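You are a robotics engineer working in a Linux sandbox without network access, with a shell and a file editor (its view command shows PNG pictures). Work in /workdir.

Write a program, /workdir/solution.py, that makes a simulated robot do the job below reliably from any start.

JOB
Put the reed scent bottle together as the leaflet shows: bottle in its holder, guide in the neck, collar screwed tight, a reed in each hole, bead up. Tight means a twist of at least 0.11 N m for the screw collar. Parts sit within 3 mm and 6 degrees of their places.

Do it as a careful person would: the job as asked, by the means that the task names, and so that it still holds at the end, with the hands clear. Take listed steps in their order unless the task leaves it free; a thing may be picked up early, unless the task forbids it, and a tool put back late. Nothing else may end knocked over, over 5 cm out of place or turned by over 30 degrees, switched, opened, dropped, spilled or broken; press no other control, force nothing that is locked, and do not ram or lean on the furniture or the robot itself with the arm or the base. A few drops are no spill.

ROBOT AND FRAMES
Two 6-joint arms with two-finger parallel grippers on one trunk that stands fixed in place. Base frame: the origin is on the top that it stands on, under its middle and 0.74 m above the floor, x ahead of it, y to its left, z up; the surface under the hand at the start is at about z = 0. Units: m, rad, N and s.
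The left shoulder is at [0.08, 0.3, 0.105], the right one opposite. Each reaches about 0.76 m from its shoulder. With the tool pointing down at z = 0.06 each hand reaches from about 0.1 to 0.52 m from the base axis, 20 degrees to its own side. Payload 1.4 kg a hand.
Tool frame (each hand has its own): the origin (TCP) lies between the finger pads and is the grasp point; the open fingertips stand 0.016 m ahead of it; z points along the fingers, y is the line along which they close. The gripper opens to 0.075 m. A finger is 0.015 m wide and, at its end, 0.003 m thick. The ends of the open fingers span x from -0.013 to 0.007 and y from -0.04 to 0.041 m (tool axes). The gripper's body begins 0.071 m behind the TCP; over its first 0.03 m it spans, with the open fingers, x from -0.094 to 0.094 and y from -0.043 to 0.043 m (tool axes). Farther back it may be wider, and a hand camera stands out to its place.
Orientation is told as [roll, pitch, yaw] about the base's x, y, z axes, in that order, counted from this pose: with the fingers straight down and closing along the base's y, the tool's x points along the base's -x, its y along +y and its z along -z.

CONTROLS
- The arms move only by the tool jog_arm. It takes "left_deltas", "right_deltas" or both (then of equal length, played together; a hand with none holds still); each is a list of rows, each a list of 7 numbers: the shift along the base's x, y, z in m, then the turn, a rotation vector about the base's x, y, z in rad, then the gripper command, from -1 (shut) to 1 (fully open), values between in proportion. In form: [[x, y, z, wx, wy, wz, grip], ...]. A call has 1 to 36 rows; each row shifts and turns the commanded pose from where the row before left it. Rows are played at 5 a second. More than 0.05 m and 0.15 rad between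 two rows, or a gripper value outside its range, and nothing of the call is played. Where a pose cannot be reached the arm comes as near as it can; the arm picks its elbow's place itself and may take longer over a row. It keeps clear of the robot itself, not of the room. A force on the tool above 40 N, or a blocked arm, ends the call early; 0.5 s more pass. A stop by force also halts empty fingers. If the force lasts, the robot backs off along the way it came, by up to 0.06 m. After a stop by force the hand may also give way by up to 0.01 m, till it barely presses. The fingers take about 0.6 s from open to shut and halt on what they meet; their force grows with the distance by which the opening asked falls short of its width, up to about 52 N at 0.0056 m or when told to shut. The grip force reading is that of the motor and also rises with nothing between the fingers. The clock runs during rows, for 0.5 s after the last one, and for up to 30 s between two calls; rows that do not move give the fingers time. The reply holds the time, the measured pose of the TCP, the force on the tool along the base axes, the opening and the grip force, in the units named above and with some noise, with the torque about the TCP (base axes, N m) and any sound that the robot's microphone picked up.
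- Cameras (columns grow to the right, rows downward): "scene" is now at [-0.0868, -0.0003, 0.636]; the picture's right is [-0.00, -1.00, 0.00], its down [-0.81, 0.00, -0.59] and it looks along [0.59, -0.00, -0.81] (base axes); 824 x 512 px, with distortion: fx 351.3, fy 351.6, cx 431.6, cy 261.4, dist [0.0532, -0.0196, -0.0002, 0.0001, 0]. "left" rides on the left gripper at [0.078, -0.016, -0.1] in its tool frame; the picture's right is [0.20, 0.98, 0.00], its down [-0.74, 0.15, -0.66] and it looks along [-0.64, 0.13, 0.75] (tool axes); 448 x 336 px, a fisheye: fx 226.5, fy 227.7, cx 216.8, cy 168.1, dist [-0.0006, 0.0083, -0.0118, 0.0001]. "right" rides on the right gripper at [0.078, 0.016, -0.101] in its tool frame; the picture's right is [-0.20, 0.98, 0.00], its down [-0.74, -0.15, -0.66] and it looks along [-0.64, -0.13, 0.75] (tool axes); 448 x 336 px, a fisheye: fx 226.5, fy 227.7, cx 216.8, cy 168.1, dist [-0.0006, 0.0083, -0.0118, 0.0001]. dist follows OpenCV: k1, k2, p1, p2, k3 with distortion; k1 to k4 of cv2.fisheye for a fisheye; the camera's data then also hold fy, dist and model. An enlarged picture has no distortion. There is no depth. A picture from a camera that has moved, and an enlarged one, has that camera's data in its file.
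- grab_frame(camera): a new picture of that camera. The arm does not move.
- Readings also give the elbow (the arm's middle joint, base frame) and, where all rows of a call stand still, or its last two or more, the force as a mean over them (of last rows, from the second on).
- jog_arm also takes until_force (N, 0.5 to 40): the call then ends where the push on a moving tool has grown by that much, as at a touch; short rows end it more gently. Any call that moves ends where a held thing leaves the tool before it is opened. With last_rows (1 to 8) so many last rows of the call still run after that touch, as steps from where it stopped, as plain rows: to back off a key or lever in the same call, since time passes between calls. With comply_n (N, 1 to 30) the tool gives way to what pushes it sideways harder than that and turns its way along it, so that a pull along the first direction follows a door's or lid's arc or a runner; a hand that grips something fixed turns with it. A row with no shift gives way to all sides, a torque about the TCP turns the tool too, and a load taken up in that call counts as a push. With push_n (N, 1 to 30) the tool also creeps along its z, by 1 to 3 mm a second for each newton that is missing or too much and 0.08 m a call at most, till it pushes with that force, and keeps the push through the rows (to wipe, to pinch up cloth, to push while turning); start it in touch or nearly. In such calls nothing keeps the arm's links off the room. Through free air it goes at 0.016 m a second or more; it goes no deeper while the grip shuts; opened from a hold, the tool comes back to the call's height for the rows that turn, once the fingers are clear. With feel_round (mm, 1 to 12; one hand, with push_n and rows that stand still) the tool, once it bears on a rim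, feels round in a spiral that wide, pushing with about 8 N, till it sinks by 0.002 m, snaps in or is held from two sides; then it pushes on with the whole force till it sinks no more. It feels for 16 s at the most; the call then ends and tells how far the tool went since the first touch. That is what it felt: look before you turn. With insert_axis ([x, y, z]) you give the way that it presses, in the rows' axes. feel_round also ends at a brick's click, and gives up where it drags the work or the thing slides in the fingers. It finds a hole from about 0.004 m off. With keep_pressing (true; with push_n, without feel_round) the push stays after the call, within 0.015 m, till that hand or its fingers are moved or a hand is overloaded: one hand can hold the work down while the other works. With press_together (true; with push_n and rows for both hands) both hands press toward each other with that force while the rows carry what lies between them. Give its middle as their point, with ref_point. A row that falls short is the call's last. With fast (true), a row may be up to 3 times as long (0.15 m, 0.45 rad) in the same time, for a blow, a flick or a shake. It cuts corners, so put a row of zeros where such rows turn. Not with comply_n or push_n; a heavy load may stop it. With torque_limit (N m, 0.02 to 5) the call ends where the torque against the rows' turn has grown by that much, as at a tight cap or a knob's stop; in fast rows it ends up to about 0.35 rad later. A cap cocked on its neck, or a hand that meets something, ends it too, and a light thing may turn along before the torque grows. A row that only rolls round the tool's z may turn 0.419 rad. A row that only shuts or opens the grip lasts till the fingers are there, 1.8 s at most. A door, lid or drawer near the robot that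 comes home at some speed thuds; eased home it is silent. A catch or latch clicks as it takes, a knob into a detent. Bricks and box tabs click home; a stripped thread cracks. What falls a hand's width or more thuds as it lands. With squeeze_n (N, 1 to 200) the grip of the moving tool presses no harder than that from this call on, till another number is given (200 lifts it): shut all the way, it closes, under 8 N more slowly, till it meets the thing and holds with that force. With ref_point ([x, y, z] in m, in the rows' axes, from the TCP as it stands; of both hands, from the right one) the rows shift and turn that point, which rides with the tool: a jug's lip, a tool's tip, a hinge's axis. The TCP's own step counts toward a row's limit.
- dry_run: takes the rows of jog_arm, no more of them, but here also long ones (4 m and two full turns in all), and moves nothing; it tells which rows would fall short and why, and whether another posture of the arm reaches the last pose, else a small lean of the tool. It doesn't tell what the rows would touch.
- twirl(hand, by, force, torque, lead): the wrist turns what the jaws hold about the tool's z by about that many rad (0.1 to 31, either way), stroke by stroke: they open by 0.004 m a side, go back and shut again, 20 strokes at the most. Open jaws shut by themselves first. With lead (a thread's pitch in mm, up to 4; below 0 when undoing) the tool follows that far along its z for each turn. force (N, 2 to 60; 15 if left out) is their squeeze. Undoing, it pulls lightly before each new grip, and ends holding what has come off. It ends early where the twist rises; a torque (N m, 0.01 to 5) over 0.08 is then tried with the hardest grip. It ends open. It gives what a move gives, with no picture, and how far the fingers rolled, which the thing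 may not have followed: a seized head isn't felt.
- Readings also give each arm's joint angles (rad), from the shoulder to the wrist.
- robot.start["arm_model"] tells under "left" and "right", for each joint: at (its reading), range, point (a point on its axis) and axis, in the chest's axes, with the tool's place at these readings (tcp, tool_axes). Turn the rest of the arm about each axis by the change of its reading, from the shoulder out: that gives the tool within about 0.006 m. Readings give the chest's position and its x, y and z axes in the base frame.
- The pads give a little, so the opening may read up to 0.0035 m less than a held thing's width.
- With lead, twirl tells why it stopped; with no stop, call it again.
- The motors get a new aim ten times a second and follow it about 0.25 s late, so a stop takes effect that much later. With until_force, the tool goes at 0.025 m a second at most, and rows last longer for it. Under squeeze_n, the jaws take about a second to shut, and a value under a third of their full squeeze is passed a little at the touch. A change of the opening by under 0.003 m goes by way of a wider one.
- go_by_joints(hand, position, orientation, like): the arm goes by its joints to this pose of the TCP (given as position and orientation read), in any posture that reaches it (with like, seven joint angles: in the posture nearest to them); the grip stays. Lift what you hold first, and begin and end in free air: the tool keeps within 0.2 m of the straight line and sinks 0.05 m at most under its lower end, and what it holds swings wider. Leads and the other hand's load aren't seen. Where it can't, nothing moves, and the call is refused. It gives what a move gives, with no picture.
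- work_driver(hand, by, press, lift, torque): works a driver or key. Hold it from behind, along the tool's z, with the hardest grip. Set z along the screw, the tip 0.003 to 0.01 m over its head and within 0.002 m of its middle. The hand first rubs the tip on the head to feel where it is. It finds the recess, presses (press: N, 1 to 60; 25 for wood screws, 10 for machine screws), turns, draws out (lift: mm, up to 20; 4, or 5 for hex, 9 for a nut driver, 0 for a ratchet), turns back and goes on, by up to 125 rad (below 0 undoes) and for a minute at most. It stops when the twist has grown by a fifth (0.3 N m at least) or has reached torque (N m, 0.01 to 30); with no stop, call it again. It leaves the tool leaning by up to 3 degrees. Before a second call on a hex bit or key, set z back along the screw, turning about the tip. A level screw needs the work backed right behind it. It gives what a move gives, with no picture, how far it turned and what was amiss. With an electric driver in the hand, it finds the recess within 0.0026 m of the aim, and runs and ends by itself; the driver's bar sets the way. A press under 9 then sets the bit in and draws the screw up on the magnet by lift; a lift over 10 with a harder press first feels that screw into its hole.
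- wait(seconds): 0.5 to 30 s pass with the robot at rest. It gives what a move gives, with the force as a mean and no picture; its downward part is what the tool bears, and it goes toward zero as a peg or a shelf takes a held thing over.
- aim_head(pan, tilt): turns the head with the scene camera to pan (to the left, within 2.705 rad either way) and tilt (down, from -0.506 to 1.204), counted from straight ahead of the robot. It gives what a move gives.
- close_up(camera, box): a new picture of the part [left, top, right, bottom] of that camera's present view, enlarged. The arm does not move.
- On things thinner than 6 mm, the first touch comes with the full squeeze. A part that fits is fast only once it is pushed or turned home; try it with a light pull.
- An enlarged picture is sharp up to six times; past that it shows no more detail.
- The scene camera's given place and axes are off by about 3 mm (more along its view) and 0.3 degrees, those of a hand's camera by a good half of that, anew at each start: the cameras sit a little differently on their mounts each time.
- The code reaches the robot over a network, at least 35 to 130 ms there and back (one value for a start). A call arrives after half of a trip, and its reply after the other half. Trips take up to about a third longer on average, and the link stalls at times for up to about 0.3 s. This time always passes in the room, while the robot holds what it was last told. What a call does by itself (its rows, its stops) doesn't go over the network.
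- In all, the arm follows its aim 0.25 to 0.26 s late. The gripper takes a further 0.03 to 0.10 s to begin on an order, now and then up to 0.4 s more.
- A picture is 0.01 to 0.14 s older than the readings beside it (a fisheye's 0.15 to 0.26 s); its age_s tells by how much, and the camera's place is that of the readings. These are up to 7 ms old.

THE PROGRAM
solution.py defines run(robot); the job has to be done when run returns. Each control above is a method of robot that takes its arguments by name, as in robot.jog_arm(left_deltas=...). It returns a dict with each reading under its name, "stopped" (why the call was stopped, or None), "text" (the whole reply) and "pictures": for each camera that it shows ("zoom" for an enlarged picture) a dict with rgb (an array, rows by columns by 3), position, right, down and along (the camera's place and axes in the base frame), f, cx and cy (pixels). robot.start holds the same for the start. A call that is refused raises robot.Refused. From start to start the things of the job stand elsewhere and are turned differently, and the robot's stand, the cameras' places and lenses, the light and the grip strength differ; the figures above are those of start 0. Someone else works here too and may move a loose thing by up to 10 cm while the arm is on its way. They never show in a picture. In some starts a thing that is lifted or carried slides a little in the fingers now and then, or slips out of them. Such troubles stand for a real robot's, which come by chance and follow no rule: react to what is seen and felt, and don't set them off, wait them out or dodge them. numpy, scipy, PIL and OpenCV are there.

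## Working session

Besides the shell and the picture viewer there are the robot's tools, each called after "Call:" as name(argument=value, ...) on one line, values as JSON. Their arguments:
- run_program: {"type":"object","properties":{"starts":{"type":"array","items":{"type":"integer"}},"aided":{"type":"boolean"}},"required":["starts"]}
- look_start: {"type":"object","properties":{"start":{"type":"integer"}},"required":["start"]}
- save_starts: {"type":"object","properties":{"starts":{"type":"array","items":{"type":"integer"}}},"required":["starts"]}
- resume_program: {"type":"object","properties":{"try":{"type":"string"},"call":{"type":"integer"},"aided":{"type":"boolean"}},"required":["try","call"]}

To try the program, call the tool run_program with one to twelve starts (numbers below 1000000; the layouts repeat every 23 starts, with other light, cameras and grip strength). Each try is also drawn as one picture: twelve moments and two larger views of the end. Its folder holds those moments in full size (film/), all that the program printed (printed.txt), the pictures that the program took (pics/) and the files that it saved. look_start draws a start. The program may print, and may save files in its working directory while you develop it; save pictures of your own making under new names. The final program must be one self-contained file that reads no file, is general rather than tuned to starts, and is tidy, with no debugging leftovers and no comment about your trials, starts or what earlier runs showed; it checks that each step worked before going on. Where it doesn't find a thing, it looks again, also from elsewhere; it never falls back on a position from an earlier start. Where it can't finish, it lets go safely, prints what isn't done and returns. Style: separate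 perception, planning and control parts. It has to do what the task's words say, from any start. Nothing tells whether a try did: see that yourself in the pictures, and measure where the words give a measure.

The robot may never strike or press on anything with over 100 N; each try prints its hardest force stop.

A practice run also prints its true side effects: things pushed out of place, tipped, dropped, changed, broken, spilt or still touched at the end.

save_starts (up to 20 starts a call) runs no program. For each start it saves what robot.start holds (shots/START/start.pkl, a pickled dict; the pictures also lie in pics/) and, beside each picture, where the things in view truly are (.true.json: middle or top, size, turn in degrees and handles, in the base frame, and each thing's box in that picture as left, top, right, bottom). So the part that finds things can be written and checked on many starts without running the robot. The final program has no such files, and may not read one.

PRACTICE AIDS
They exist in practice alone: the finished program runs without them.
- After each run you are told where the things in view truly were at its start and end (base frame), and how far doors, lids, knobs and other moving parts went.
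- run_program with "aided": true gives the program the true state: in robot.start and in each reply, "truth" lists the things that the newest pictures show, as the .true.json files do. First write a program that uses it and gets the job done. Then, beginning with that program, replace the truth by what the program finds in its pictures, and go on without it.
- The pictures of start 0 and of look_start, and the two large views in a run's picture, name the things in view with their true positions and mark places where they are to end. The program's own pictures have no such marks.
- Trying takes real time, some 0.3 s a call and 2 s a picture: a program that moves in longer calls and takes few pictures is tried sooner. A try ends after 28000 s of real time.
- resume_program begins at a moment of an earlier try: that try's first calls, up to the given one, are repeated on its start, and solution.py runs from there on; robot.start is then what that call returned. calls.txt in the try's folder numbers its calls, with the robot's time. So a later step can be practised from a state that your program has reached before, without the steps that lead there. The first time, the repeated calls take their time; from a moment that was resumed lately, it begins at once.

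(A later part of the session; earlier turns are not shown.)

```bash
cd /workdir; cat src/b_watch.py
```

```text
# How far things may lie from where they are believed to be.
FIXED = spread(0.0002, 0.0002, 0.001, 0.001)
STANDING = spread(0.001, 0.0002, 0.001, 0.01)
SIGHTED = spread(0.003, 0.0003, 0.002, 0.1)
LOOSE = spread(0.004, 0.0007, 0.004, 0.08)
SEATED = spread(0.0005, 0.003, 0.02, 0.03)
AS_GRIPPED = np.diag(np.square([0.0005, 0.0006, 0.0005, 0.005, 0.006, 0.008]))
SLID = np.diag(np.square([0.004, 0.0006, 0.004, 0.005, 0.1, 0.008]))
IN_RACK = spread(0.003, 0.001, 0.02, 0.02)
IN_GUIDE = spread(0.0005, 0.0001, 0.025, 0.001)
AS_DRAWN = spread(0.0025, 0.003, 0.035, 0.001)
AS_MEASURED = spread(0.0012, 0.0002, 0.01, 0.001)


class Observer:
    """Looks through the cameras, and keeps the world and the arms' models up to date."""

    def __init__(self, robot, hands, world):
        self.robot, self.hands, self.world = robot, hands, world
        self.head, self.head_aim = Camera(robot, 'scene'), None
        self.anchor = np.eye(4)     # sets right the views of the hand that watches the guide

    # ---- From the head ------------------------------------------------------

    def from_head(self, points=None, margin=0.02):
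        view = self.head.wide() if points is None else self.head.close_up(points, margin)
        return view.hide([part for hand in self.hands for part in hand.parts()])

    def overview(self, pan=0.0, tilt=1.0):
        if self.head_aim != (pan, tilt):
            self.robot.aim_head(pan=pan, tilt=tilt)
            self.head_aim = pan, tilt
        return self.from_head()

    def find(self, shape, wide, missing):
        """Looks for a thing on the table in a wide view and measures it in an enlarged one. Tells whether it is found."""
        others = [] if shape is HOLDER else self.world.others(REED, *missing)
        ways_to_rest = (False, True) if shape in (BOTTLE, RACK) else (False,)
        quality, best = 0.55, None
        for thing in (thing for on_side in ways_to_rest
                      for thing in sightings(wide, shape, on_side, self.world.things.get(LEAFLET), others)):
            seen, fit = fit_any_yaw(self.from_head(thing.hull), thing, SIGHTED, others)
            dbg('find', shape.name, 'lies' * int(lies(seen.pose)), seen.middle * 1000, 'q %.2f' % fit.quality)
            if fit.quality > quality:
                quality, best = fit.quality, seen
            if quality > 0.8:
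                break
        if best is not None:
            self.world.note(best)
        return best is not None

    def find_reeds(self):
        """Adds the reeds that show in the rack to those known. Tells whether all reeds are now accounted for."""
        world, found = self.world, []
        for rack in [world[RACK]] + [world[RACK].turned(np.pi)] * int(lies(world[RACK].pose)):
            with suppress(Trouble):
                view = self.from_head(np.vstack([rack.hull, rack.hull + 0.125 * rack.axis]), 0.01)
                found.append((reeds_in_rack(view, rack), rack))
        reeds, rack = max(found, key=lambda pair: len(pair[0]), default=([], None))
        if len(reeds) > len(world.reeds):
            world.note(rack)
        world.reeds += [reed for reed in reeds if all(known.distance(reed.middle) > 0.012 for known in world.reeds)]
        dbg('reeds', len(reeds), len(world.reeds))
        return len(world.reeds) + len(world.placed) + sum(hand.load is not None for hand in self.hands) >= REED_COUNT

    def level_head(self):
        """Sets the head camera's height by the known size of the holder."""
        holder = self.world[HOLDER]
        fit = fit_things([self.from_head(holder.hull)], [holder], spread(0.006, 0.006, 0.003, 0.01))
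        if fit.quality > 0.6:
            seen = Thing(HOLDER, fit.moved(holder.pose))
            self.head.correction = shifted(self.head.correction, -seen.position[2] * Z)
            self.world.things[HOLDER] = Thing(HOLDER, upright(seen.position * [1, 1, 0], seen.yaw))

    def holder_is_near(self):
        """Measures the holder again, if it is near where it was last seen."""
        holder = self.world.things.get(HOLDER)
        fit = NO_FIT if holder is None else fit_things([self.from_head(holder.hull)], [holder], LOOSE, self.world.others(HOLDER))
        if fit.quality > 0.7:
            self.world.note(Thing(HOLDER, fit.moved(holder.pose)))
        return fit.quality > 0.7

    def height_in_place(self, shape, height):
        """Measures a part that should be in the holder. Gives how far from a height it sits."""
        thing = Thing(shape, self.world[HOLDER].pose @ pose(height * Z))
        view, others = self.from_head(thing.hull, 0.015), self.world.others(shape)
        if shape is GUIDE:
            thing, fit = fit_any_yaw(view, thing, SEATED, others)
        else:
            fit = fit_things([view], [thing], SEATED, others)
            thing = Thing(shape, fit.moved(thing.pose))
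        if fit.quality < 0.6:
            return np.inf
        self.world.note(thing)
        return abs(thing.position[2] - height) + 0.02 * lean_of(thing.pose)

    # ---- From a hand --------------------------------------------------------

    def register(self, hand, view, things, slack):
        """Corrects the arm's model by things in its camera's view. Gives the step to where they are seen."""
        prior = 1.5 * hand.model.doubt(hand.joints, things[0].middle) + slack
        others = self.world.others(*(thing.shape for thing in things)) + ([hand.held] if hand.load else [])
        fit = fit_things([view], things, prior, others)
        if fit.quality < 0.45:
            raise Trouble(f'the {hand.side} camera does not show the {things[0].shape.name} where it was')
        before = hand.model.camera(hand.joints)
        hand.model.learn_camera(hand.joints, fit, prior)
        correction = hand.model.camera(hand.joints) @ inv(before)
        view.pose = correction @ view.pose
        return correction @ fit.moved(np.eye(4))

    def look_at(self, hand, thing, slack, margin):
        """Gives a thing as the hand's camera sees it."""
        return thing.moved(self.register(hand, hand.close_up(thing.hull, margin), [thing], slack))

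    def measure_load(self, hand, view, afresh=False):
        """Finds where the held thing sits in the fingers; of the glass, only a clear slide counts later on."""
        held, tool = hand.held, hand.tool
        firm = fit_things([view], [held], turned_spread(AS_GRIPPED, tool[:3, :3]), search=False)
        slid = fit_things([view], [held], turned_spread(SLID, tool[:3, :3]))
        has_slid = slid.found > 1.2 * firm.found + 4
        fit = slid if has_slid else firm
        if fit.quality < 0.3:
            raise Trouble(f'the {held.shape.name} is not in the fingers as it was')
        if afresh or has_slid or held.shape is not BOTTLE:
            hand.load = Thing(held.shape, inv(tool) @ fit.moved(held.pose))

    def look_at_holder(self, hand):
        """Measures the holder and the load in one view. Gives the holder as seen."""
        holder = self.world[HOLDER]
        view = hand.close_up(np.vstack([holder.hull, hand.held.hull]), 0.005)
        holder = holder.moved(self.register(hand, view, [holder], STANDING))
        self.measure_load(hand, view)
        return holder

    def look_at_collar(self, hand):
        """Measures the collar on the neck against the holder. Gives its place as the hand sees it."""
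        holder, collar = self.world[HOLDER], self.world[COLLAR]
        view = hand.close_up(np.vstack([holder.hull, collar.hull]), 0.005)
        step = self.register(hand, view, [holder], STANDING)
        others = [thing.moved(step) for thing in self.world.others(COLLAR)]
        fit = fit_things([view], [collar.moved(step)], spread(0.0006, 0.001, 0.005, 0.01), others)
        if fit.quality < 0.5:
            raise Trouble('the collar is not on the neck')
        seen = fit.moved(step @ collar.pose)
        self.world.note(Thing(COLLAR, inv(step) @ seen))
        return seen[:3, 3]

    def look_at_reed(self, hand, reed):
        """Measures a reed that is about to be taken, by its stem and then by its bead."""
        view, others = hand.close_up(reed.hull, 0.02), self.world.others(reed)
        stem = fit_stem([view], reed, IN_RACK, others)
        if stem.quality > 0.5:
            reed.pose = stem.moved(reed.pose)
        bead = fit_bead(view, reed, stem.covariance if stem.quality > 0.5 else IN_RACK, others)
        dbg('  bead q %.2f' % bead.quality, bead.twist * 1000)
        if bead.quality > 0.45:
            reed.pose = bead.moved(reed.pose)
        elif stem.quality <= 0.5:
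            raise Trouble('the reed is not where it was')

    # ---- From the head and a watching hand ------------------------------------

    def begin_watch(self, watcher):
        """Finds where a hand that has come to watch the guide truly is."""
        things = [self.world[shape] for shape in (HOLDER, COLLAR, GUIDE)]
        view = watcher.close_up(np.vstack([thing.hull for thing in things]), 0.03).hide(watcher.other.parts())
        self.anchor = inv(self.register(watcher, view, things, FIXED))

    def guide_in(self, view, doubt_of_height):
        """The guide as a view shows it; it has some play under the collar, and turns as reeds go in."""
        guide, prior = self.world[GUIDE], spread(0.001, doubt_of_height, 0.001, 0.08)
        hiding = self.world.others(GUIDE) + [hand.held for hand in self.hands if hand.load]
        fit = fit_things([view], [guide], prior, hiding)
        seen = Thing(GUIDE, fit.moved(guide.pose))
        if fit.quality < 0.85:
            seen, fit = max((seen, fit), fit_any_yaw(view, guide, prior, hiding), key=lambda pair: pair[1].found)
        if fit.quality < 0.55:
            raise Trouble('the guide is not where it was')
        return seen

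    def views_of_guide(self, watcher, points):
        """Views of the guide, of the reeds in it and of some points, from the head and from a hand."""
        column = self.world.guide_top + np.array([[0, 0, 0.01], [0, 0, 0.085]])
        points = np.vstack([points, column, self.world[COLLAR].hull])
        from_head, from_hand = self.from_head(points, 0.014), watcher.close_up(apply(inv(self.anchor), points), 0.014)
        from_hand.pose = self.anchor @ from_hand.pose
        from_hand.hide(watcher.other.parts())
        self.world.note(self.guide_in(from_head, 0.0001))
        from_hand.pose = shifted(from_hand.pose, self.world[GUIDE].position - self.guide_in(from_hand, 0.0005).position)
        return from_head, from_hand

    def measure_reed(self, hand, earlier=None):
        """Finds from two sides where the held reed is against the guide, and gives the views.

        Earlier views, with the reed beside the guide, tell its stem from those of the others.
        """
        held = hand.held
        if earlier is None:
            over_guide = [*self.world.guide_top[:2], held.position[2] + 0.135]
            views = self.views_of_guide(hand.other, np.vstack([apply(held.pose, [[0, 0, -0.008], [0, 0, 0.135]]), over_guide]))
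            fit = fit_stem(views, held, AS_DRAWN, self.world.others(), tip_shows=True)
        else:
            views = self.views_of_guide(hand.other, apply(held.pose, [[0, 0, -0.008], [0, 0, 0.12]]))
            fit = fit_stem(views, held, AS_MEASURED, self.world.others(REED), earlier)
        if fit.quality < 0.3 or fit.found < 20:
            raise Trouble('the held reed is not to be seen')
        hand.load = Thing(REED, inv(hand.tool) @ fit.moved(held.pose))
        return views

    def look_at_hole(self, watcher, number, earlier):
        """Gives the reed that has come into a hole since some earlier views, or None, and whether it stands proud."""
        views = self.views_of_guide(watcher, self.world.guide_top + 0.085 * Z)
        reed, solids, pivot = self.world.reed_in(number), self.world.others(REED), self.world.guide_top[2] - A_REED.seat
        shown = False
        prior = IN_GUIDE
        for view, before in zip(views, earlier):
            fit = fit_stem([view], reed, prior, solids, [before], pivot)
            if fit.quality > 0.6:
                reed.pose, prior, shown = fit.moved(reed.pose), fit.covariance, True
        return (reed, any(stands_proud(view, reed) for view in views)) if shown else (None, False)
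```

```bash
cd /workdir; cat src/c_plans.py
```

```text
STANDING_TILTS = (0.0, 0.15, 0.3, 0.45, 0.6, 0.8)   # of the tool against the axis of a part
LYING_TILTS = (0.8, 1.0, 1.2, 1.57, -0.8, -1.0, -1.2, -1.57)
REED_TILTS = (0.9, 0.75, 1.05, 1.2, 1.35, 1.5, -0.9, -0.7, -1.2, -1.5)
REED_STAGE = 0.130          # the height of a reed's tip as it comes to the guide
REED_RELEASE = A_REED.seat + REED_LENGTH + 0.004 - A_REED.tip_height    # keeps the fingers over the other beads


def held_frame(thing, yaw):
    """The frame by which a thing is held at a yaw: z is its axis, squared to the table, and the fingers close along y."""
    axis, across = unit(thing.axis * [1, 1, 0]) if lies(thing.pose) else Z, heading(yaw + np.pi / 2)
    if thing.shape is BOTTLE:
        across = max((sign * face for face in thing.pose[:3, :2].T for sign in (1, -1)), key=across.dot) * [1, 1, 0]
    across, height = unit(across - axis * (across @ axis)), PART_OF[thing.shape].tip_height
    point = apply(thing.pose, height * Z)
    if lies(thing.pose):
        point[2] = max(point[2], 0.012)
    return pose(point - height * axis, np.c_[np.cross(across, axis), across, axis])


def between_pads(load):
    """A held thing, in the tool's frame, as the flat pads centre and square it."""
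    up = unit(load.axis * [1, 0, 1])
    square = np.c_[np.cross(Y, up), Y, up]
    yaw = azimuth(square.T @ load.pose[:3, 0])
    if load.shape is BOTTLE:
        yaw -= wrap(yaw, np.pi / 2)
    grasp = -load.position @ load.axis
    return Thing(load.shape, pose(apply(load.pose, grasp * Z) * [1, 0, 1] - grasp * up, square @ rot(yaw * Z)))


def grip_of(load):
    """The tool's pose in the frame by which its load is held."""
    return upright(np.zeros(3), -azimuth(np.cross(load.pose[1, :3], Z))) @ inv(load.pose)


def tool_holding(load, position, yaw):
    """The tool's pose, turned to a yaw, at which its load stands upright at a position."""
    return upright(position, yaw) @ grip_of(load)


def viewpoints(space, points, distances, tilts):
    """Postures from which an arm's camera faces one of some points, the best first, each with its cost."""
    found, model = [], space.model
    space.floor = 0.05
    for point, distance, roll, tilt, aside in itertools.product(
            points, distances, np.arange(-1.6, 1.7, 0.4), tilts, (0.25, 0.45)):
        turn = rot((azimuth(point - model.base) + roll) * Z) @ rot(-tilt * Y) @ DOWN
        tool = pose(point - turn @ (model.mount[:3, 3] + distance * unit(np.array([-aside, 0, 1]))), turn)
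        cost, joints = space.cost([tool], 0.035)
        if joints is not None:
            found.append((cost + 10 * distance + abs(tilt - tilts[0]), joints))
    return sorted(found, key=lambda pair: pair[0])


def best_yaw(space, thing, grip, shifts):
    """The cheapest yaw for holding a thing where it is and at some shifts from there, with its cost."""
    if lies(thing.pose):
        yaws = azimuth(thing.axis) + np.array([0, np.pi])
    elif thing.shape is BOTTLE:
        yaws = thing.yaw + np.arange(4) * np.pi / 2
    else:
        yaws = azimuth(thing.position - space.model.base) + np.arange(-2.0, 2.1, 0.25)
    return min((space.cost([shifted(held_frame(thing, yaw) @ grip, shift) for shift in (0 * Z, *shifts)], 0.002)[0], yaw)
               for yaw in yaws)


@dataclass
class Transfer:
    """One carry of a part: to its seat, or to a stop on the table where it is gripped anew."""
    hand: object
    tilt: float
    take_yaw: float
    put_yaw: float
    stop: Thing = None


@dataclass
class Insertion:
    """How a held reed goes into a hole."""
    yaw: float
    hole: int
    stage: np.ndarray       # where its tip is measured first, beside the guide
    lookout: np.ndarray     # the posture of the watching arm, or None where that may stay
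    flaws: float            # of the view from there


class Planner:
    """Chooses hands, grips, viewpoints and ways."""

    def __init__(self, hands, world):
        self.hands, self.world = hands, world
        self.whim = 0.0

    def space(self, hand, opening=None, load=None, without=(), other_arm=None):
        return Space(hand.model, self.world.others(*without), hand.other.parts() if other_arm is None else other_arm,
                     hand.opening if opening is None else opening, load, self.whim)

    def space_alone(self, hand, opening, without):
        """The room that a hand has once the other one is parked."""
        return self.space(hand, opening, None, without, hand.other.model.parts(hand.other.parked(), WIDEST))

    def way(self, hand, joints):
        """A way to a posture; it passes over a loose bottle, wherever that may have been moved to."""
        space = self.space(hand, load=hand.load)
        if BOTTLE not in self.world.assembled and not hand.load:
            space.floor = BOTTLE.height - 0.015
        return space.path(hand.joints, joints)[1:]

    def plan_rise(self, hand):
        """A pose straight over the hand's, if the arm has room there."""
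        above = hand.model.raised(hand.tool, 0.04)
        now, then = self.space(hand).clearance(np.array([hand.joints, hand.model.joints_for(above, rounds=1)]))
        if then < min(now - 0.003, 0.015):
            raise Trouble(f'the {hand.side} arm has no room to rise')
        return above

    def two_looks(self, hand, thing):
        """Two unlike postures from which a hand's camera sees the holder or the rack."""
        if thing.shape is HOLDER:
            points, tilts = [thing.middle], (0, 0.2, 0.4, 0.6, 0.8)
        else:
            points = apply(thing.pose, [[-0.05, 0, 0.04], [0.05, 0, 0.04]])
            tilts = (0, 0.3, 0.6, 0.9) if lies(thing.pose) else (0.6, 0.9, 0.3, 0)
        chosen = []
        for _, joints in viewpoints(self.space(hand, WIDEST), points, (0.23, 0.32), tilts):
            if all(np.abs(joints - before).max() > 0.7 for before in chosen):
                chosen.append(joints)
        return chosen[:2]

    # ---- Bottle, guide and collar ---------------------------------------------

    def holds(self, thing, keys, lift=0.05):
        """For pairs of a hand and a tilt, the cost and yaw of each that can hold a part at its pose."""
        part, found = PART_OF[thing.shape], {}
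        in_holder = np.hypot(*(thing.middle - self.world[HOLDER].middle)[:2]) < 0.04
        without = [thing.shape] + (self.world.assembled if in_holder else [])
        for hand, tilt in keys:
            cost, yaw = best_yaw(self.space(hand, part.opening, without=without), thing, part.grip(tilt), [lift * Z])
            if cost < np.inf:
                found[hand, tilt] = cost + 0.75 * abs(tilt), yaw
        return found

    def first_holds(self, thing):
        return self.holds(thing, itertools.product(self.hands, LYING_TILTS if lies(thing.pose) else STANDING_TILTS))

    def resting_places(self, shape, near, on_side, count):
        """Poses for a thing on the table with room round it, at a number of places near a point."""
        grid = np.array([[x, y, 0] for x in np.arange(0.12, 0.43, 0.02) for y in np.arange(-0.44, 0.45, 0.02)])
        others = self.world.others(*[shape] * (shape is not REED))
        room = np.min([thing.distance(grid + 0.02 * Z) for thing in others], axis=0)
        for hand in self.hands:
            room = np.minimum(room, np.linalg.norm((grid - hand.model.base)[:, :2], axis=1) - 0.1)
        cost = np.linalg.norm((grid - near)[:, :2], axis=1) + 6 * np.maximum(0.08 - room, 0)
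        places = [grid[k] for k in np.argsort(cost) if room[k] > 0.05][:3 * count:3]
        for place, turn in itertools.product(places, range(8 if on_side else 2 if shape is BOTTLE else 1)):
            thing = on_table(shape, place, on_side).turned(turn * np.pi / 4)
            if all(other.distance(thing.hull).min() > 0.015 for other in others):
                yield thing

    def plan_transfer(self, part):
        """A carry to the part's seat or, where one grip cannot do that, to a stop that is a step nearer."""
        def carry(takes, target, lift=0.05):
            puts = self.holds(target, takes, lift)
            key = min(puts, key=lambda key: takes[key][0] + puts[key][0], default=None)
            return key and Transfer(*key, takes[key][1], puts[key][1])

        def carry_home(takes):
            return carry(takes, Thing(part.shape, self.world[HOLDER].pose @ pose(part.seat * Z)), part.clear + 0.02)

        source = self.world[part.shape]
        takes = self.first_holds(source)
        transfer = carry_home({key: hold for key, hold in takes.items() if 0 <= key[1] <= STANDING_TILTS[-1]})
        if transfer:
            return transfer
        middle = np.array([0.24, 0, 0])
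        for stop in self.resting_places(part.shape, middle, False, 24 if lies(source.pose) else 8):
            transfer = carry(takes, stop)
            if transfer and carry_home(self.first_holds(stop)):
                transfer.stop = stop
                return transfer
        for stop in self.resting_places(part.shape, middle, True, 12) if lies(source.pose) else ():
            transfer = carry(takes, stop)
            if transfer and carry(self.first_holds(stop), on_table(part.shape, stop.middle * [1, 1, 0])):
                transfer.stop = stop
                return transfer
        raise Trouble(f'no hand can bring the {part.shape.name}')

    def plan_rest(self, hand):
        """A free place where the hand can leave its load on the table, and the yaw for that."""
        held = hand.held
        space = self.space(hand, PART_OF[held.shape].opening)
        for stop in self.resting_places(held.shape, held.middle, held.shape is REED or lies(held.pose), 40):
            cost, yaw = best_yaw(space, stop, grip_of(hand.load), [0.05 * Z])
            if cost < np.inf:
                return stop, yaw
        raise Trouble(f'there is no place for the {held.shape.name}')

    def plan_strokes(self):
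        """The hand, its tilt and the first and last yaw of the longest clockwise stroke round the collar."""
        place, plans = self.world[COLLAR].position, []
        for hand, tilt in itertools.product(self.hands, STANDING_TILTS[:4]):
            space = self.space(hand, THE_COLLAR.opening, without=self.world.assembled)
            yaws = azimuth(place - hand.model.base) + np.arange(1.65, -1.66, -0.15)
            free = [space.cost([upright(place + lift * Z, yaw) @ THE_COLLAR.grip(tilt) for lift in (0.002, -0.006)],
                               0.008)[0] < np.inf for yaw in yaws]
            for is_free, run in itertools.groupby(zip(free, yaws), key=lambda pair: pair[0]):
                run = [yaw for _, yaw in run]
                if is_free and run[0] - run[-1] > 0.5:
                    plans.append((run[0] - run[-1] - 2 * tilt, hand, tilt, run[0], run[-1]))
        if not plans:
            raise Trouble('no hand has room to turn the collar')
        return max(plans, key=lambda plan: plan[0])[1:]

    # ---- Reeds --------------------------------------------------------------

    @property
    def watched(self):
        """Points that both cameras have to see while a reed goes in."""
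        return self.world.guide_top + np.linspace(0, 0.08, 5)[:, None] * Z

    def way_out(self, reed):
        """The shifts, each from where it is taken, that bring a reed into free air."""
        if not lies(reed.pose):
            return [0.055 * Z]
        pull = 0.043 * unit(reed.axis * [1, 1, 0])
        return [pull, pull + 0.04 * Z] if self.world.is_racked(reed) else [0.055 * Z]

    def over_guide(self, grip, yaw):
        """The tool's poses with a reed over the guide and with the reed in it."""
        return [upright([*self.world.guide_top[:2], z], yaw) @ grip for z in (REED_STAGE, REED_RELEASE)]

    def reed_yaw(self, hand, grip, head):
        """The cheapest yaw at which a hand can lower a reed into the guide in the head's sight, with its cost."""
        space, options = self.space_alone(hand, A_REED.opening, self.world.placed.values()), [(np.inf, 0.0)]
        for aside in np.arange(-2.0, 2.1, 0.25):
            yaw = azimuth(self.world.guide_top - hand.model.base) + aside
            cost, joints = space.cost(self.over_guide(grip, yaw), 0.006)
            if joints is not None:
                gap = sight_gap(head, self.watched, hand.model.parts(joints, A_REED.opening))
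                options.append((cost + 60 * max(0.025 - gap, 0) + 2 * (abs(aside) > 1.3), yaw))
        return min(options)

    def plan_reed(self, head):
        """The hand, the reed, the tilt and the yaw with which to take the next reed."""
        plans = []
        for hand, tilt in itertools.product(self.hands[::-1], REED_TILTS):
            dislike = 2 * (hand.side == 'left') + 3 * (tilt < 0)
            if any(plan[0] < dislike + 0.7 for plan in plans):
                continue
            put_cost, _ = self.reed_yaw(hand, A_REED.grip(tilt), head)
            for reed in self.world.reeds if put_cost < np.inf else ():
                cost, yaw = best_yaw(self.space_alone(hand, A_REED.opening, [reed]), reed, A_REED.grip(tilt), self.way_out(reed))
                if cost < np.inf:
                    plans.append((cost + put_cost + dislike + 0.5 * abs(abs(tilt) - 0.9), hand, reed, tilt, yaw))
        if not plans:
            raise Trouble('no hand can bring a reed')
        return min(plans, key=lambda plan: plan[0])[1:]

    def plan_lookout(self, watcher, head, high, low, tolerated):
        """A posture in which one arm sees the guide from another side than the head, and the flaws of that view.

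        The working arm is given by its parts with the reed over the guide and with the reed in it.
        Where the present posture has fewer flaws than are tolerated, None is given for it.
        """
        watched = self.watched
        space = self.space(watcher, WIDEST, other_arm=[np.vstack(both) for both in zip(high, low)])

        def flaws(joints):
            eye, own = watcher.model.camera(joints)[:3, 3], watcher.model.parts(joints, WIDEST)
            between = abs(np.sin(azimuth(eye - watched[0]) - azimuth(head - watched[0])))
            gap = min(sight_gap(eye, watched, high), sight_gap(head, watched, own))
            against = sum(share_against(start, watched + 0.02 * Z, high + own) for start in (eye, head))
            return (8 * (1 - between) + 4 * max(0.55 - unit(eye - watched[0])[2], 0) + 80 * max(0.04 - gap, 0)
                    + 5 * against + 80 * max(0.075 - space.clearance(joints[None])[0], 0))

        if flaws(watcher.joints) < tolerated:
            return None, flaws(watcher.joints)
        options = viewpoints(space, watched[2:3], (0.24, 0.29, 0.34), (0.6, 0.4, 0.8, 1.0, 0.2))
        if not options:
            raise Trouble('the other hand has no place to watch from')
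        _, joints = min(options, key=lambda pair: pair[0] + flaws(pair[1]))
        return joints, flaws(joints)

    def plan_approach(self, hand, yaw, eyes, other_arm):
        """The next hole, and a place beside the guide that both eyes see freely and that is open toward it."""
        world, space, options = self.world, self.space(hand, load=hand.load, other_arm=other_arm), []
        for way in map(heading, np.arange(0, 2 * np.pi, np.pi / 8)):
            stage = np.r_[(world.guide_top + 0.045 * way)[:2], REED_STAGE]
            cost, joints = space.cost([tool_holding(hand.load, stage, yaw)], 0.008)
            if joints is None:
                continue
            arms, stem = hand.model.parts(joints, hand.opening) + other_arm, stage + np.linspace(0, 0.09, 10)[:, None] * Z
            for eye in eyes:
                sight = unit((eye - stage) * [1, 1, 0])
                cost += 3 * max(0.6 - abs(np.cross(sight, way)[2]), 0) - 0.2 * sight @ way + 4 * share_against(eye, stem, arms) ** 2
            for number in set(range(REED_COUNT)) - set(world.placed):
                track = np.linspace(stage, world.hole(number), 20)
                if all(np.linalg.norm((track - world.hole(other))[:, :2], axis=1).min() > 0.0113 for other in world.placed):
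                    options.append((cost + 5 * (world.hole(number) - world.guide_top) @ way, number, stage))
        if not options:
            raise Trouble('there is no open way to a hole')
        dbg('  approach cost %.2f' % min(option[0] for option in options))
        return min(options, key=lambda option: option[0])[1:]

    def plan_insertion(self, hand, head, tolerated):
        watcher, grip = hand.other, grip_of(hand.load)
        cost, yaw = self.reed_yaw(hand, grip, head)
        if cost == np.inf:
            raise Trouble('the hand cannot hold the reed over the guide')
        high, low = (hand.model.parts(hand.model.joints_for(tool), A_REED.opening) for tool in self.over_guide(grip, yaw))
        lookout, flaws = self.plan_lookout(watcher, head, high, low, tolerated)
        joints = watcher.joints if lookout is None else lookout
        hole, stage = self.plan_approach(hand, yaw, [head, watcher.model.camera(joints)[:3, 3]], watcher.model.parts(joints, WIDEST))
        return Insertion(yaw, hole, stage, lookout, flaws)
```

```bash
cd /workdir; cat src/c_planning.py
```

```text
# =============================================================================
# Planning
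# =============================================================================

# Each joint's place in the link before it, and its axis.
JOINT_PLACES = np.array([[0, 0, 0], [0.02, 0, 0], [0, 0, 0.264], [-0.06, 0, 0.245], [0, 0, 0.074], [0, 0, 0]])
JOINT_AXES = np.array([Z, Y, Y, Y, -X, -Z])
LOW = np.array([-2.58, -1.536, 0.035, -1.536, -1.536, -2.059])
HIGH = np.array([2.58, 2.059, 3.054, 1.536, 1.536, 2.059])
TCP = np.array([0.044, 0, 0.1663])
WIDEST = 0.075
PARKED = np.array([0.8, -0.3, 1.35, 1.3, 0, 0])


def balls_along(start, end, radius, count):
    return np.c_[np.linspace(start, end, count), np.full(count, radius)]


# The arm as convex groups of balls (x, y, z, radius), each with the link that carries it; 6 is the tool.
ARM_PARTS = (
    (0, balls_along([0, 0, -0.07], [0.015, 0, 0.0], 0.048, 3)),
    (1, balls_along([0, 0, 0.05], [0, 0, 0.22], 0.04, 5)),
    (2, balls_along([0, 0, 0], [-0.06, 0, 0.05], 0.052, 3)),
    (2, balls_along([-0.06, 0, 0.09], [-0.06, 0, 0.245], 0.04, 5)),
    (3, np.array([[0, 0, 0.037, 0.04], [0, 0, 0.074, 0.04], [-0.045, 0, 0.074, 0.04]])),
    (6, balls_along([-0.044, 0, -0.145], [-0.044, 0, -0.112], 0.035, 2)),
    (6, np.vstack([balls_along([-0.081, y, -0.085], [-0.001, y, -0.085], 0.015, 5) for y in (-0.029, 0, 0.029)])))
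# A finger's sections: z, least and greatest x, thickness.
FINGER_SECTIONS = ((0.0135, -0.008, 0.007, 0.003), (0.006, -0.014, 0.008, 0.004), (-0.004, -0.021, 0.008, 0.005),
                   (-0.015, -0.030, 0.009, 0.007), (-0.028, -0.040, 0.010, 0.011), (-0.042, -0.052, 0.011, 0.015),
                   (-0.058, -0.075, 0.012, 0.020))


def finger_parts(opening):
    """The two fingers, each as a tip and a root."""
    parts = []
    for sign in (1, -1):
        rows = []
        for z, least, greatest, thickness in FINGER_SECTIONS:
            radius, y = max(thickness / 2, 0.0025), sign * (opening + thickness) / 2
            count = 3 if z > -0.01 else 4
            rows.append(balls_along([least + radius, y, z], [greatest - radius, y, z], radius, count))
        parts += [np.vstack(rows[:4]), np.vstack(rows[3:])]
    return parts


class ArmModel:
    """Where an arm and its camera truly are at given joint readings.

    The errors are learnt from pictures by a Kalman filter: offsets of the joints, their bending under
    the arm's weight, their play, and twists of the arm's stand and of the camera on its mount.
    """
    OFFSET, BEND, PLAY, STAND, MOUNT = slice(0, 6), slice(6, 9), slice(9, 15), slice(15, 21), slice(21, 27)
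    PLAY_SPREAD = np.array([0.003, 0.002, 0.003, 0.005, 0.005, 0.005])
    UNLOADED = np.array([1, 0, 0, 0, 1, 1])     # joints whose play the arm's weight does not take up

    def __init__(self, sign):
        self.sign = sign
        self.base = np.array([0.06, 0.3 * sign, 0.105])
        self.mount = np.eye(4)
        self.errors = np.zeros(27)
        self.covariance = np.diag(np.square(np.r_[
            np.full(6, 0.025), 0.03, 0.06, 0.06, self.PLAY_SPREAD,
            0.006, 0.006, 0.002, 0.005, 0.005, 0.005, np.full(3, 0.002), np.full(3, 0.003)]))
        self.last_seen = np.zeros(6)

    def frames(self, joints):
        """The poses of the links and the tool as read, for joint angles of shape (..., 6)."""
        joints = np.asarray(joints)
        steps = np.tile(np.eye(4), (*joints.shape, 1, 1))
        steps[..., :3, :3] = Rotation.from_rotvec(
            (joints[..., None] * JOINT_AXES).reshape(-1, 3)).as_matrix().reshape(*joints.shape, 3, 3)
        steps[..., :3, 3] = JOINT_PLACES
        frames = list(itertools.accumulate(np.moveaxis(steps, -3, 0), np.matmul, initial=pose(self.base)))[1:]
        return np.stack(frames + [frames[-1] @ pose(TCP)], axis=-3)

    def read_tool(self, joints):
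        return self.frames(joints)[..., 6, :, :]

    def read_joints(self, tool):
        """The joint angles at which the tool is read to have a pose; not finite where it is out of reach."""
        wrist = apply(tool, -TCP) - self.base
        turn = azimuth(wrist)
        hand = rot(-turn * Z) @ tool[:3, :3] @ DOWN
        pitch = np.arctan2(hand[0, 2], hand[2, 2])
        out = np.hypot(*wrist[:2]) - JOINT_PLACES[1, 0] + JOINT_PLACES[4, 2] * np.sin(pitch)
        up = wrist[2] + JOINT_PLACES[4, 2] * np.cos(pitch)
        upper, fore = np.linalg.norm(JOINT_PLACES[2:4], axis=1)
        cosine = (out ** 2 + up ** 2 - upper ** 2 - fore ** 2) / (2 * upper * fore)
        bend = np.arccos(cosine) if abs(cosine) < 1 else np.nan
        shoulder = np.arctan2(out, up) - np.arctan2(fore * np.sin(bend), upper + fore * np.cos(bend))
        elbow = bend + np.arctan2(-JOINT_PLACES[3, 0], JOINT_PLACES[3, 2])
        return np.array([turn, shoulder, elbow, pitch + np.pi - shoulder - elbow,
                         -np.arcsin(np.clip(hand[1, 2], -1, 1)), np.arctan2(hand[1, 0], hand[1, 1])])

    def true_frames(self, joints, errors=None):
        errors = self.errors if errors is None else errors
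        frames = self.frames(joints)
        outward = np.einsum('...lk,...k->...l', frames[..., :3, 3], frames[..., 0, :3, 0])
        hand = (outward[..., 5:6] + outward[..., 6:]) / 2
        true = joints + errors[self.OFFSET] + errors[self.PLAY]
        true[..., 1:4] += errors[self.BEND] * (hand - outward[..., 1:4] - [0.3, 0.2, 0.0])
        return twisted(np.eye(4), errors[self.STAND], self.base) @ self.frames(true)

    def tool(self, joints):
        return self.true_frames(joints)[..., 6, :, :]

    def camera_in_tool(self, errors=None):
        errors = self.errors if errors is None else errors
        return twisted(self.mount, errors[self.MOUNT], self.mount[:3, 3])

    def camera(self, joints, errors=None):
        return self.true_frames(joints, errors)[6] @ self.camera_in_tool(errors)

    def joints_for(self, tool, rounds=3):
        """The readings at which the tool truly has a pose, or None where the arm cannot take it."""
        joints = self.read_joints(tool)
        for _ in range(rounds):
            if np.isfinite(joints).all():
                joints = self.read_joints(tool @ inv(self.tool(joints)) @ self.read_tool(joints))
        return joints if leeway(joints) > 0.025 else None

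    def raised(self, tool, lift):
        """A pose over a given one, tilted about the line of the fingers as little as the arm's reach allows."""
        for tilt in sorted(np.arange(-0.3, 0.61, 0.1), key=abs):
            above = shifted(tool, lift * Z) @ pose(rotation=rot(-tilt * Y))
            joints = self.joints_for(above, rounds=1)
            if joints is not None and leeway(joints) > 0.06:
                return above
        raise Trouble('the arm cannot reach that high')

    def _slopes(self, joints, centre):
        camera = self.camera(joints)
        return np.array([twist_between(camera, self.camera(joints, self.errors + step), centre)
                         for step in 1e-5 * np.eye(27)]).T / 1e-5

    def doubt(self, joints, centre):
        """The covariance of the camera's pose, as a twist about a centre."""
        kept = np.ones(27)
        moves = np.abs(joints - self.last_seen)
        kept[self.PLAY] = np.exp(-np.linalg.norm(moves) / 0.4 - np.minimum(moves * self.UNLOADED / 0.02, 0.7))
        self.last_seen = joints
        self.errors = self.errors * kept
        self.covariance = self.covariance * np.outer(kept, kept)
        self.covariance[self.PLAY, self.PLAY] += np.diag(self.PLAY_SPREAD ** 2 * (1 - kept[self.PLAY] ** 2))
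        slopes = self._slopes(joints, centre)
        return slopes @ self.covariance @ slopes.T

    def _learn(self, slopes, miss, before, after):
        """Takes in a fit that moved something by miss and shrank its covariance from before to after."""
        gain = self.covariance @ slopes.T @ np.linalg.inv(before)
        self.errors = self.errors + gain @ miss
        self.covariance = self.covariance - gain @ (before - after) @ gain.T

    def learn_camera(self, joints, fit, prior):
        """Takes in a fit of things that were seen from the camera, with the prior that it had."""
        self._learn(self._slopes(joints, fit.centre), -fit.twist, prior, fit.covariance + 0.002 * prior)

    def learn_mount(self, view, opening):
        """Finds the camera's place on the hand from the fingers in a view given in the tool's frame."""
        prior = np.diag(np.square([0.002] * 3 + [1e-5] * 3))
        fit = fit_edges([view], lambda _, step: finger_edges(opening).moved(step), np.zeros(3), prior)
        if fit.quality > 0.6:
            self._learn(np.eye(27)[self.MOUNT][:3], -fit.twist[:3], prior[:3, :3],
                        fit.covariance[:3, :3] + 0.04 * prior[:3, :3])

    def parts(self, joints, opening, load=None):
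        """The arm's groups of balls in the base frame, each of shape (..., n, 4); a held thing comes last."""
        camera = self.mount[:3, 3] + [0.008, 0, -0.008]
        in_tool = [balls_along([0.03, camera[1], -0.10], camera, 0.022, 3), *finger_parts(opening)]
        if load is not None:
            in_tool.append(np.pad(apply(load.pose, hull_points(load.shape)), ((0, 0), (0, 1))))
        frames = self.true_frames(np.asarray(joints))
        parts = []
        for link, balls in (*ARM_PARTS, *((6, balls) for balls in in_tool)):
            frame = frames[..., link, :3, :]
            centres = np.einsum('...ij,nj->...ni', frame[..., :3], balls[:, :3]) + frame[..., None, :, 3]
            parts.append(np.concatenate([centres, np.broadcast_to(balls[:, 3:], (*centres.shape[:-1], 1))], -1))
        return parts


def leeway(joints):
    """How far the joints are from their nearest stop."""
    return np.minimum(joints - LOW, HIGH - joints).min() if np.isfinite(joints).all() else -1.0


def sight_gap(eye, points, parts):
    """How near the lines from an eye to some points come to groups of balls."""
    balls = np.vstack(parts)
    return (cdist(np.linspace(points, eye, 50)[:-3].reshape(-1, 3), balls[:, :3]) - balls[:, 3]).min()


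def share_against(eye, points, parts):
    """The share of some points that an eye sees before or behind groups of balls."""
    balls, sights = np.vstack(parts), unit(points - eye)
    along = sights @ (balls[:, :3] - eye).T
    beside = np.sqrt(np.maximum(np.square(balls[:, :3] - eye).sum(1) - along ** 2, 0))
    return np.any((beside < balls[:, 3] + 0.01) & (along > balls[:, 3] + 0.04), axis=1).mean()


CHANCE = np.random.default_rng(0)
POLE = Thing(Shape('pole', (Prism(0.065, 0, 0.9),), (None,)), pose((-0.02, 0, 0)))
ROOM_HALF_WIDTH = 0.66


class Space:
    """The room that an arm has to move in, with its fingers at an opening and perhaps with a load.

    Up to whim is added to each cost by chance, so that a step that is tried again is planned otherwise.
    """
    MARGIN = 0.03

    def __init__(self, model, things, other_arm, opening, load, whim):
        self.model, self.things, self.opening, self.load, self.whim = model, [POLE, *things], opening, load, whim
        self.floor = 0.0    # the height that the hand has to stay over
        self.other_arm = np.vstack(other_arm[:7] + [part[::3] for part in other_arm[7:]])

    def gap_to_other_arm(self, joints):
        balls = np.vstack(self.model.parts(joints, self.opening, self.load)[1:])
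        return (cdist(balls[:, :3], self.other_arm[:, :3]) - balls[:, 3:] - self.other_arm[:, 3]).min()

    def clearance(self, joints):
        """The least distance to anything, for joint angles of shape (n, 6)."""
        parts = self.model.parts(joints, self.opening, self.load)
        balls, hand = np.concatenate(parts[1:], axis=1), np.concatenate(parts[5:], axis=1)
        gaps = [balls[..., 2], ROOM_HALF_WIDTH - np.abs(balls[..., 1])]
        gaps += [thing.distance(balls[..., :3]) for thing in self.things]
        gaps.append((cdist(balls[..., :3].reshape(-1, 3), self.other_arm[:, :3]) - self.other_arm[:, 3])
                    .min(1).reshape(balls.shape[:2]))
        own = np.concatenate([parts[0], parts[1][:, :3]], axis=1)[:, None]
        to_own = np.linalg.norm(hand[:, :, None, :3] - own[..., :3], axis=3) - own[..., 3] - hand[:, :, None, 3]
        return np.min([(np.min(gaps, axis=0) - balls[..., 3]).min(1), to_own.min((1, 2)),
                       (hand[..., 2] - hand[..., 3]).min(1) - self.floor], axis=0)

    def cost(self, tools, least):
        """What speaks against taking these tool poses one after the other, and the joints at the first."""
        joints = [self.model.joints_for(tool, rounds=1) for tool in tools]
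        if any(angles is None for angles in joints):
            return np.inf, None
        room, clearance = min(map(leeway, joints)), self.clearance(np.array(joints)).min()
        if room < 0.07 or clearance < least:
            return np.inf, None
        return (4 * max(0.25 - room, 0) + 60 * max(least + 0.02 - clearance, 0)
                + 0.3 * abs(joints[0][4]) + 0.1 * abs(joints[0][5]) + self.whim * CHANCE.random()), joints[0]

    def _waypoints(self, start, goal, scattered):
        """Postures over the direct way, and some more scattered round those."""
        points = []
        tilts = (0.0,) if self.load is not None else (0.0, 0.5, 1.0)
        for joints in np.linspace(start, goal, 5):
            tool, outward = self.model.read_tool(joints), heading(joints[0])
            for lift, pull, tilt in itertools.product((0, 0.025, 0.06, 0.11, 0.18), (0, 0.06, 0.14, -0.07), tilts):
                twist = np.r_[lift * Z - pull * outward, tilt * np.cross(outward, Z)]
                points.append(self.model.read_joints(twisted(tool, twist, tool[:3, 3])))
        random = np.random.default_rng(scattered)
        for share in random.uniform(-0.2, 1.2, scattered).clip(0, 1):
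            tool = self.model.read_tool(start + share * (goal - start))
            twist = random.normal([0, 0, 0.05, 0, 0, 0], [0.06, 0.06, 0.04] + [0.3 * (self.load is None)] * 2 + [0.4])
            points.append(self.model.read_joints(twisted(tool, twist, tool[:3, 3])))
        return np.array([start, goal] + [point for point in points if leeway(point) > 0.06])

    def _search(self, start, goal, margin, scattered):
        ends = self.model.tool(np.array([start, goal]))
        at_ends = self.clearance(np.array([start, goal])) - 0.002
        leans = [lean_of(end @ self.load.pose) for end in ends] if self.load is not None else None

        def is_clear(joints):
            tools = self.model.tool(joints)
            away = np.linalg.norm(tools[:, None, :3, 3] - ends[:, :3, 3], axis=2)
            clear = self.clearance(joints) > np.minimum(margin, (at_ends + 0.1 * away).min(1))
            if leans is not None:
                clear &= (tools @ self.load.pose)[:, 2, 2] > np.cos(max(leans) + 0.2)
            return clear

        def is_open(first, second):
            way = np.linspace(first, second, 3 + int(np.abs(second - first).max() / 0.035))
            return is_clear(way[1::6]).all() and is_clear(way).all()

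        if is_open(start, goal):
            return [start, goal]
        points = self._waypoints(start, goal, scattered)
        points = points[np.r_[True, True, is_clear(points[2:])]] if len(points) > 2 else points
        lengths = cdist(*[points * [1, 1, 0.8, 0.5, 0.5, 0.3]] * 2) + 0.15
        queue, came_from, checks = [(0.0, 0.0, 0, 0)], {}, 0
        while queue and checks < 900:
            _, so_far, node, before = heapq.heappop(queue)
            checks += node not in came_from
            if node in came_from or (node and not is_open(points[before], points[node])):
                continue
            came_from[node] = before
            if node == 1:
                way = [1]
                while way[-1]:
                    way.append(came_from[way[-1]])
                return list(points[way[::-1]])
            for after in set(range(len(points))) - set(came_from):
                length = so_far + lengths[node, after]
                heapq.heappush(queue, (length + 2 * lengths[after, 1] * (after != 1), length, after, node))
        return None

    def path(self, start, goal):
        """A clear way between two postures, as a list of postures; a load stays level."""
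        for margin, scattered in ((self.MARGIN, 0), (0.022, 100), (0.014, 200)):
            way = self._search(start, goal, margin, scattered)
            if way is not None:
                return way
        raise Trouble('there is no clear way for the arm')
```

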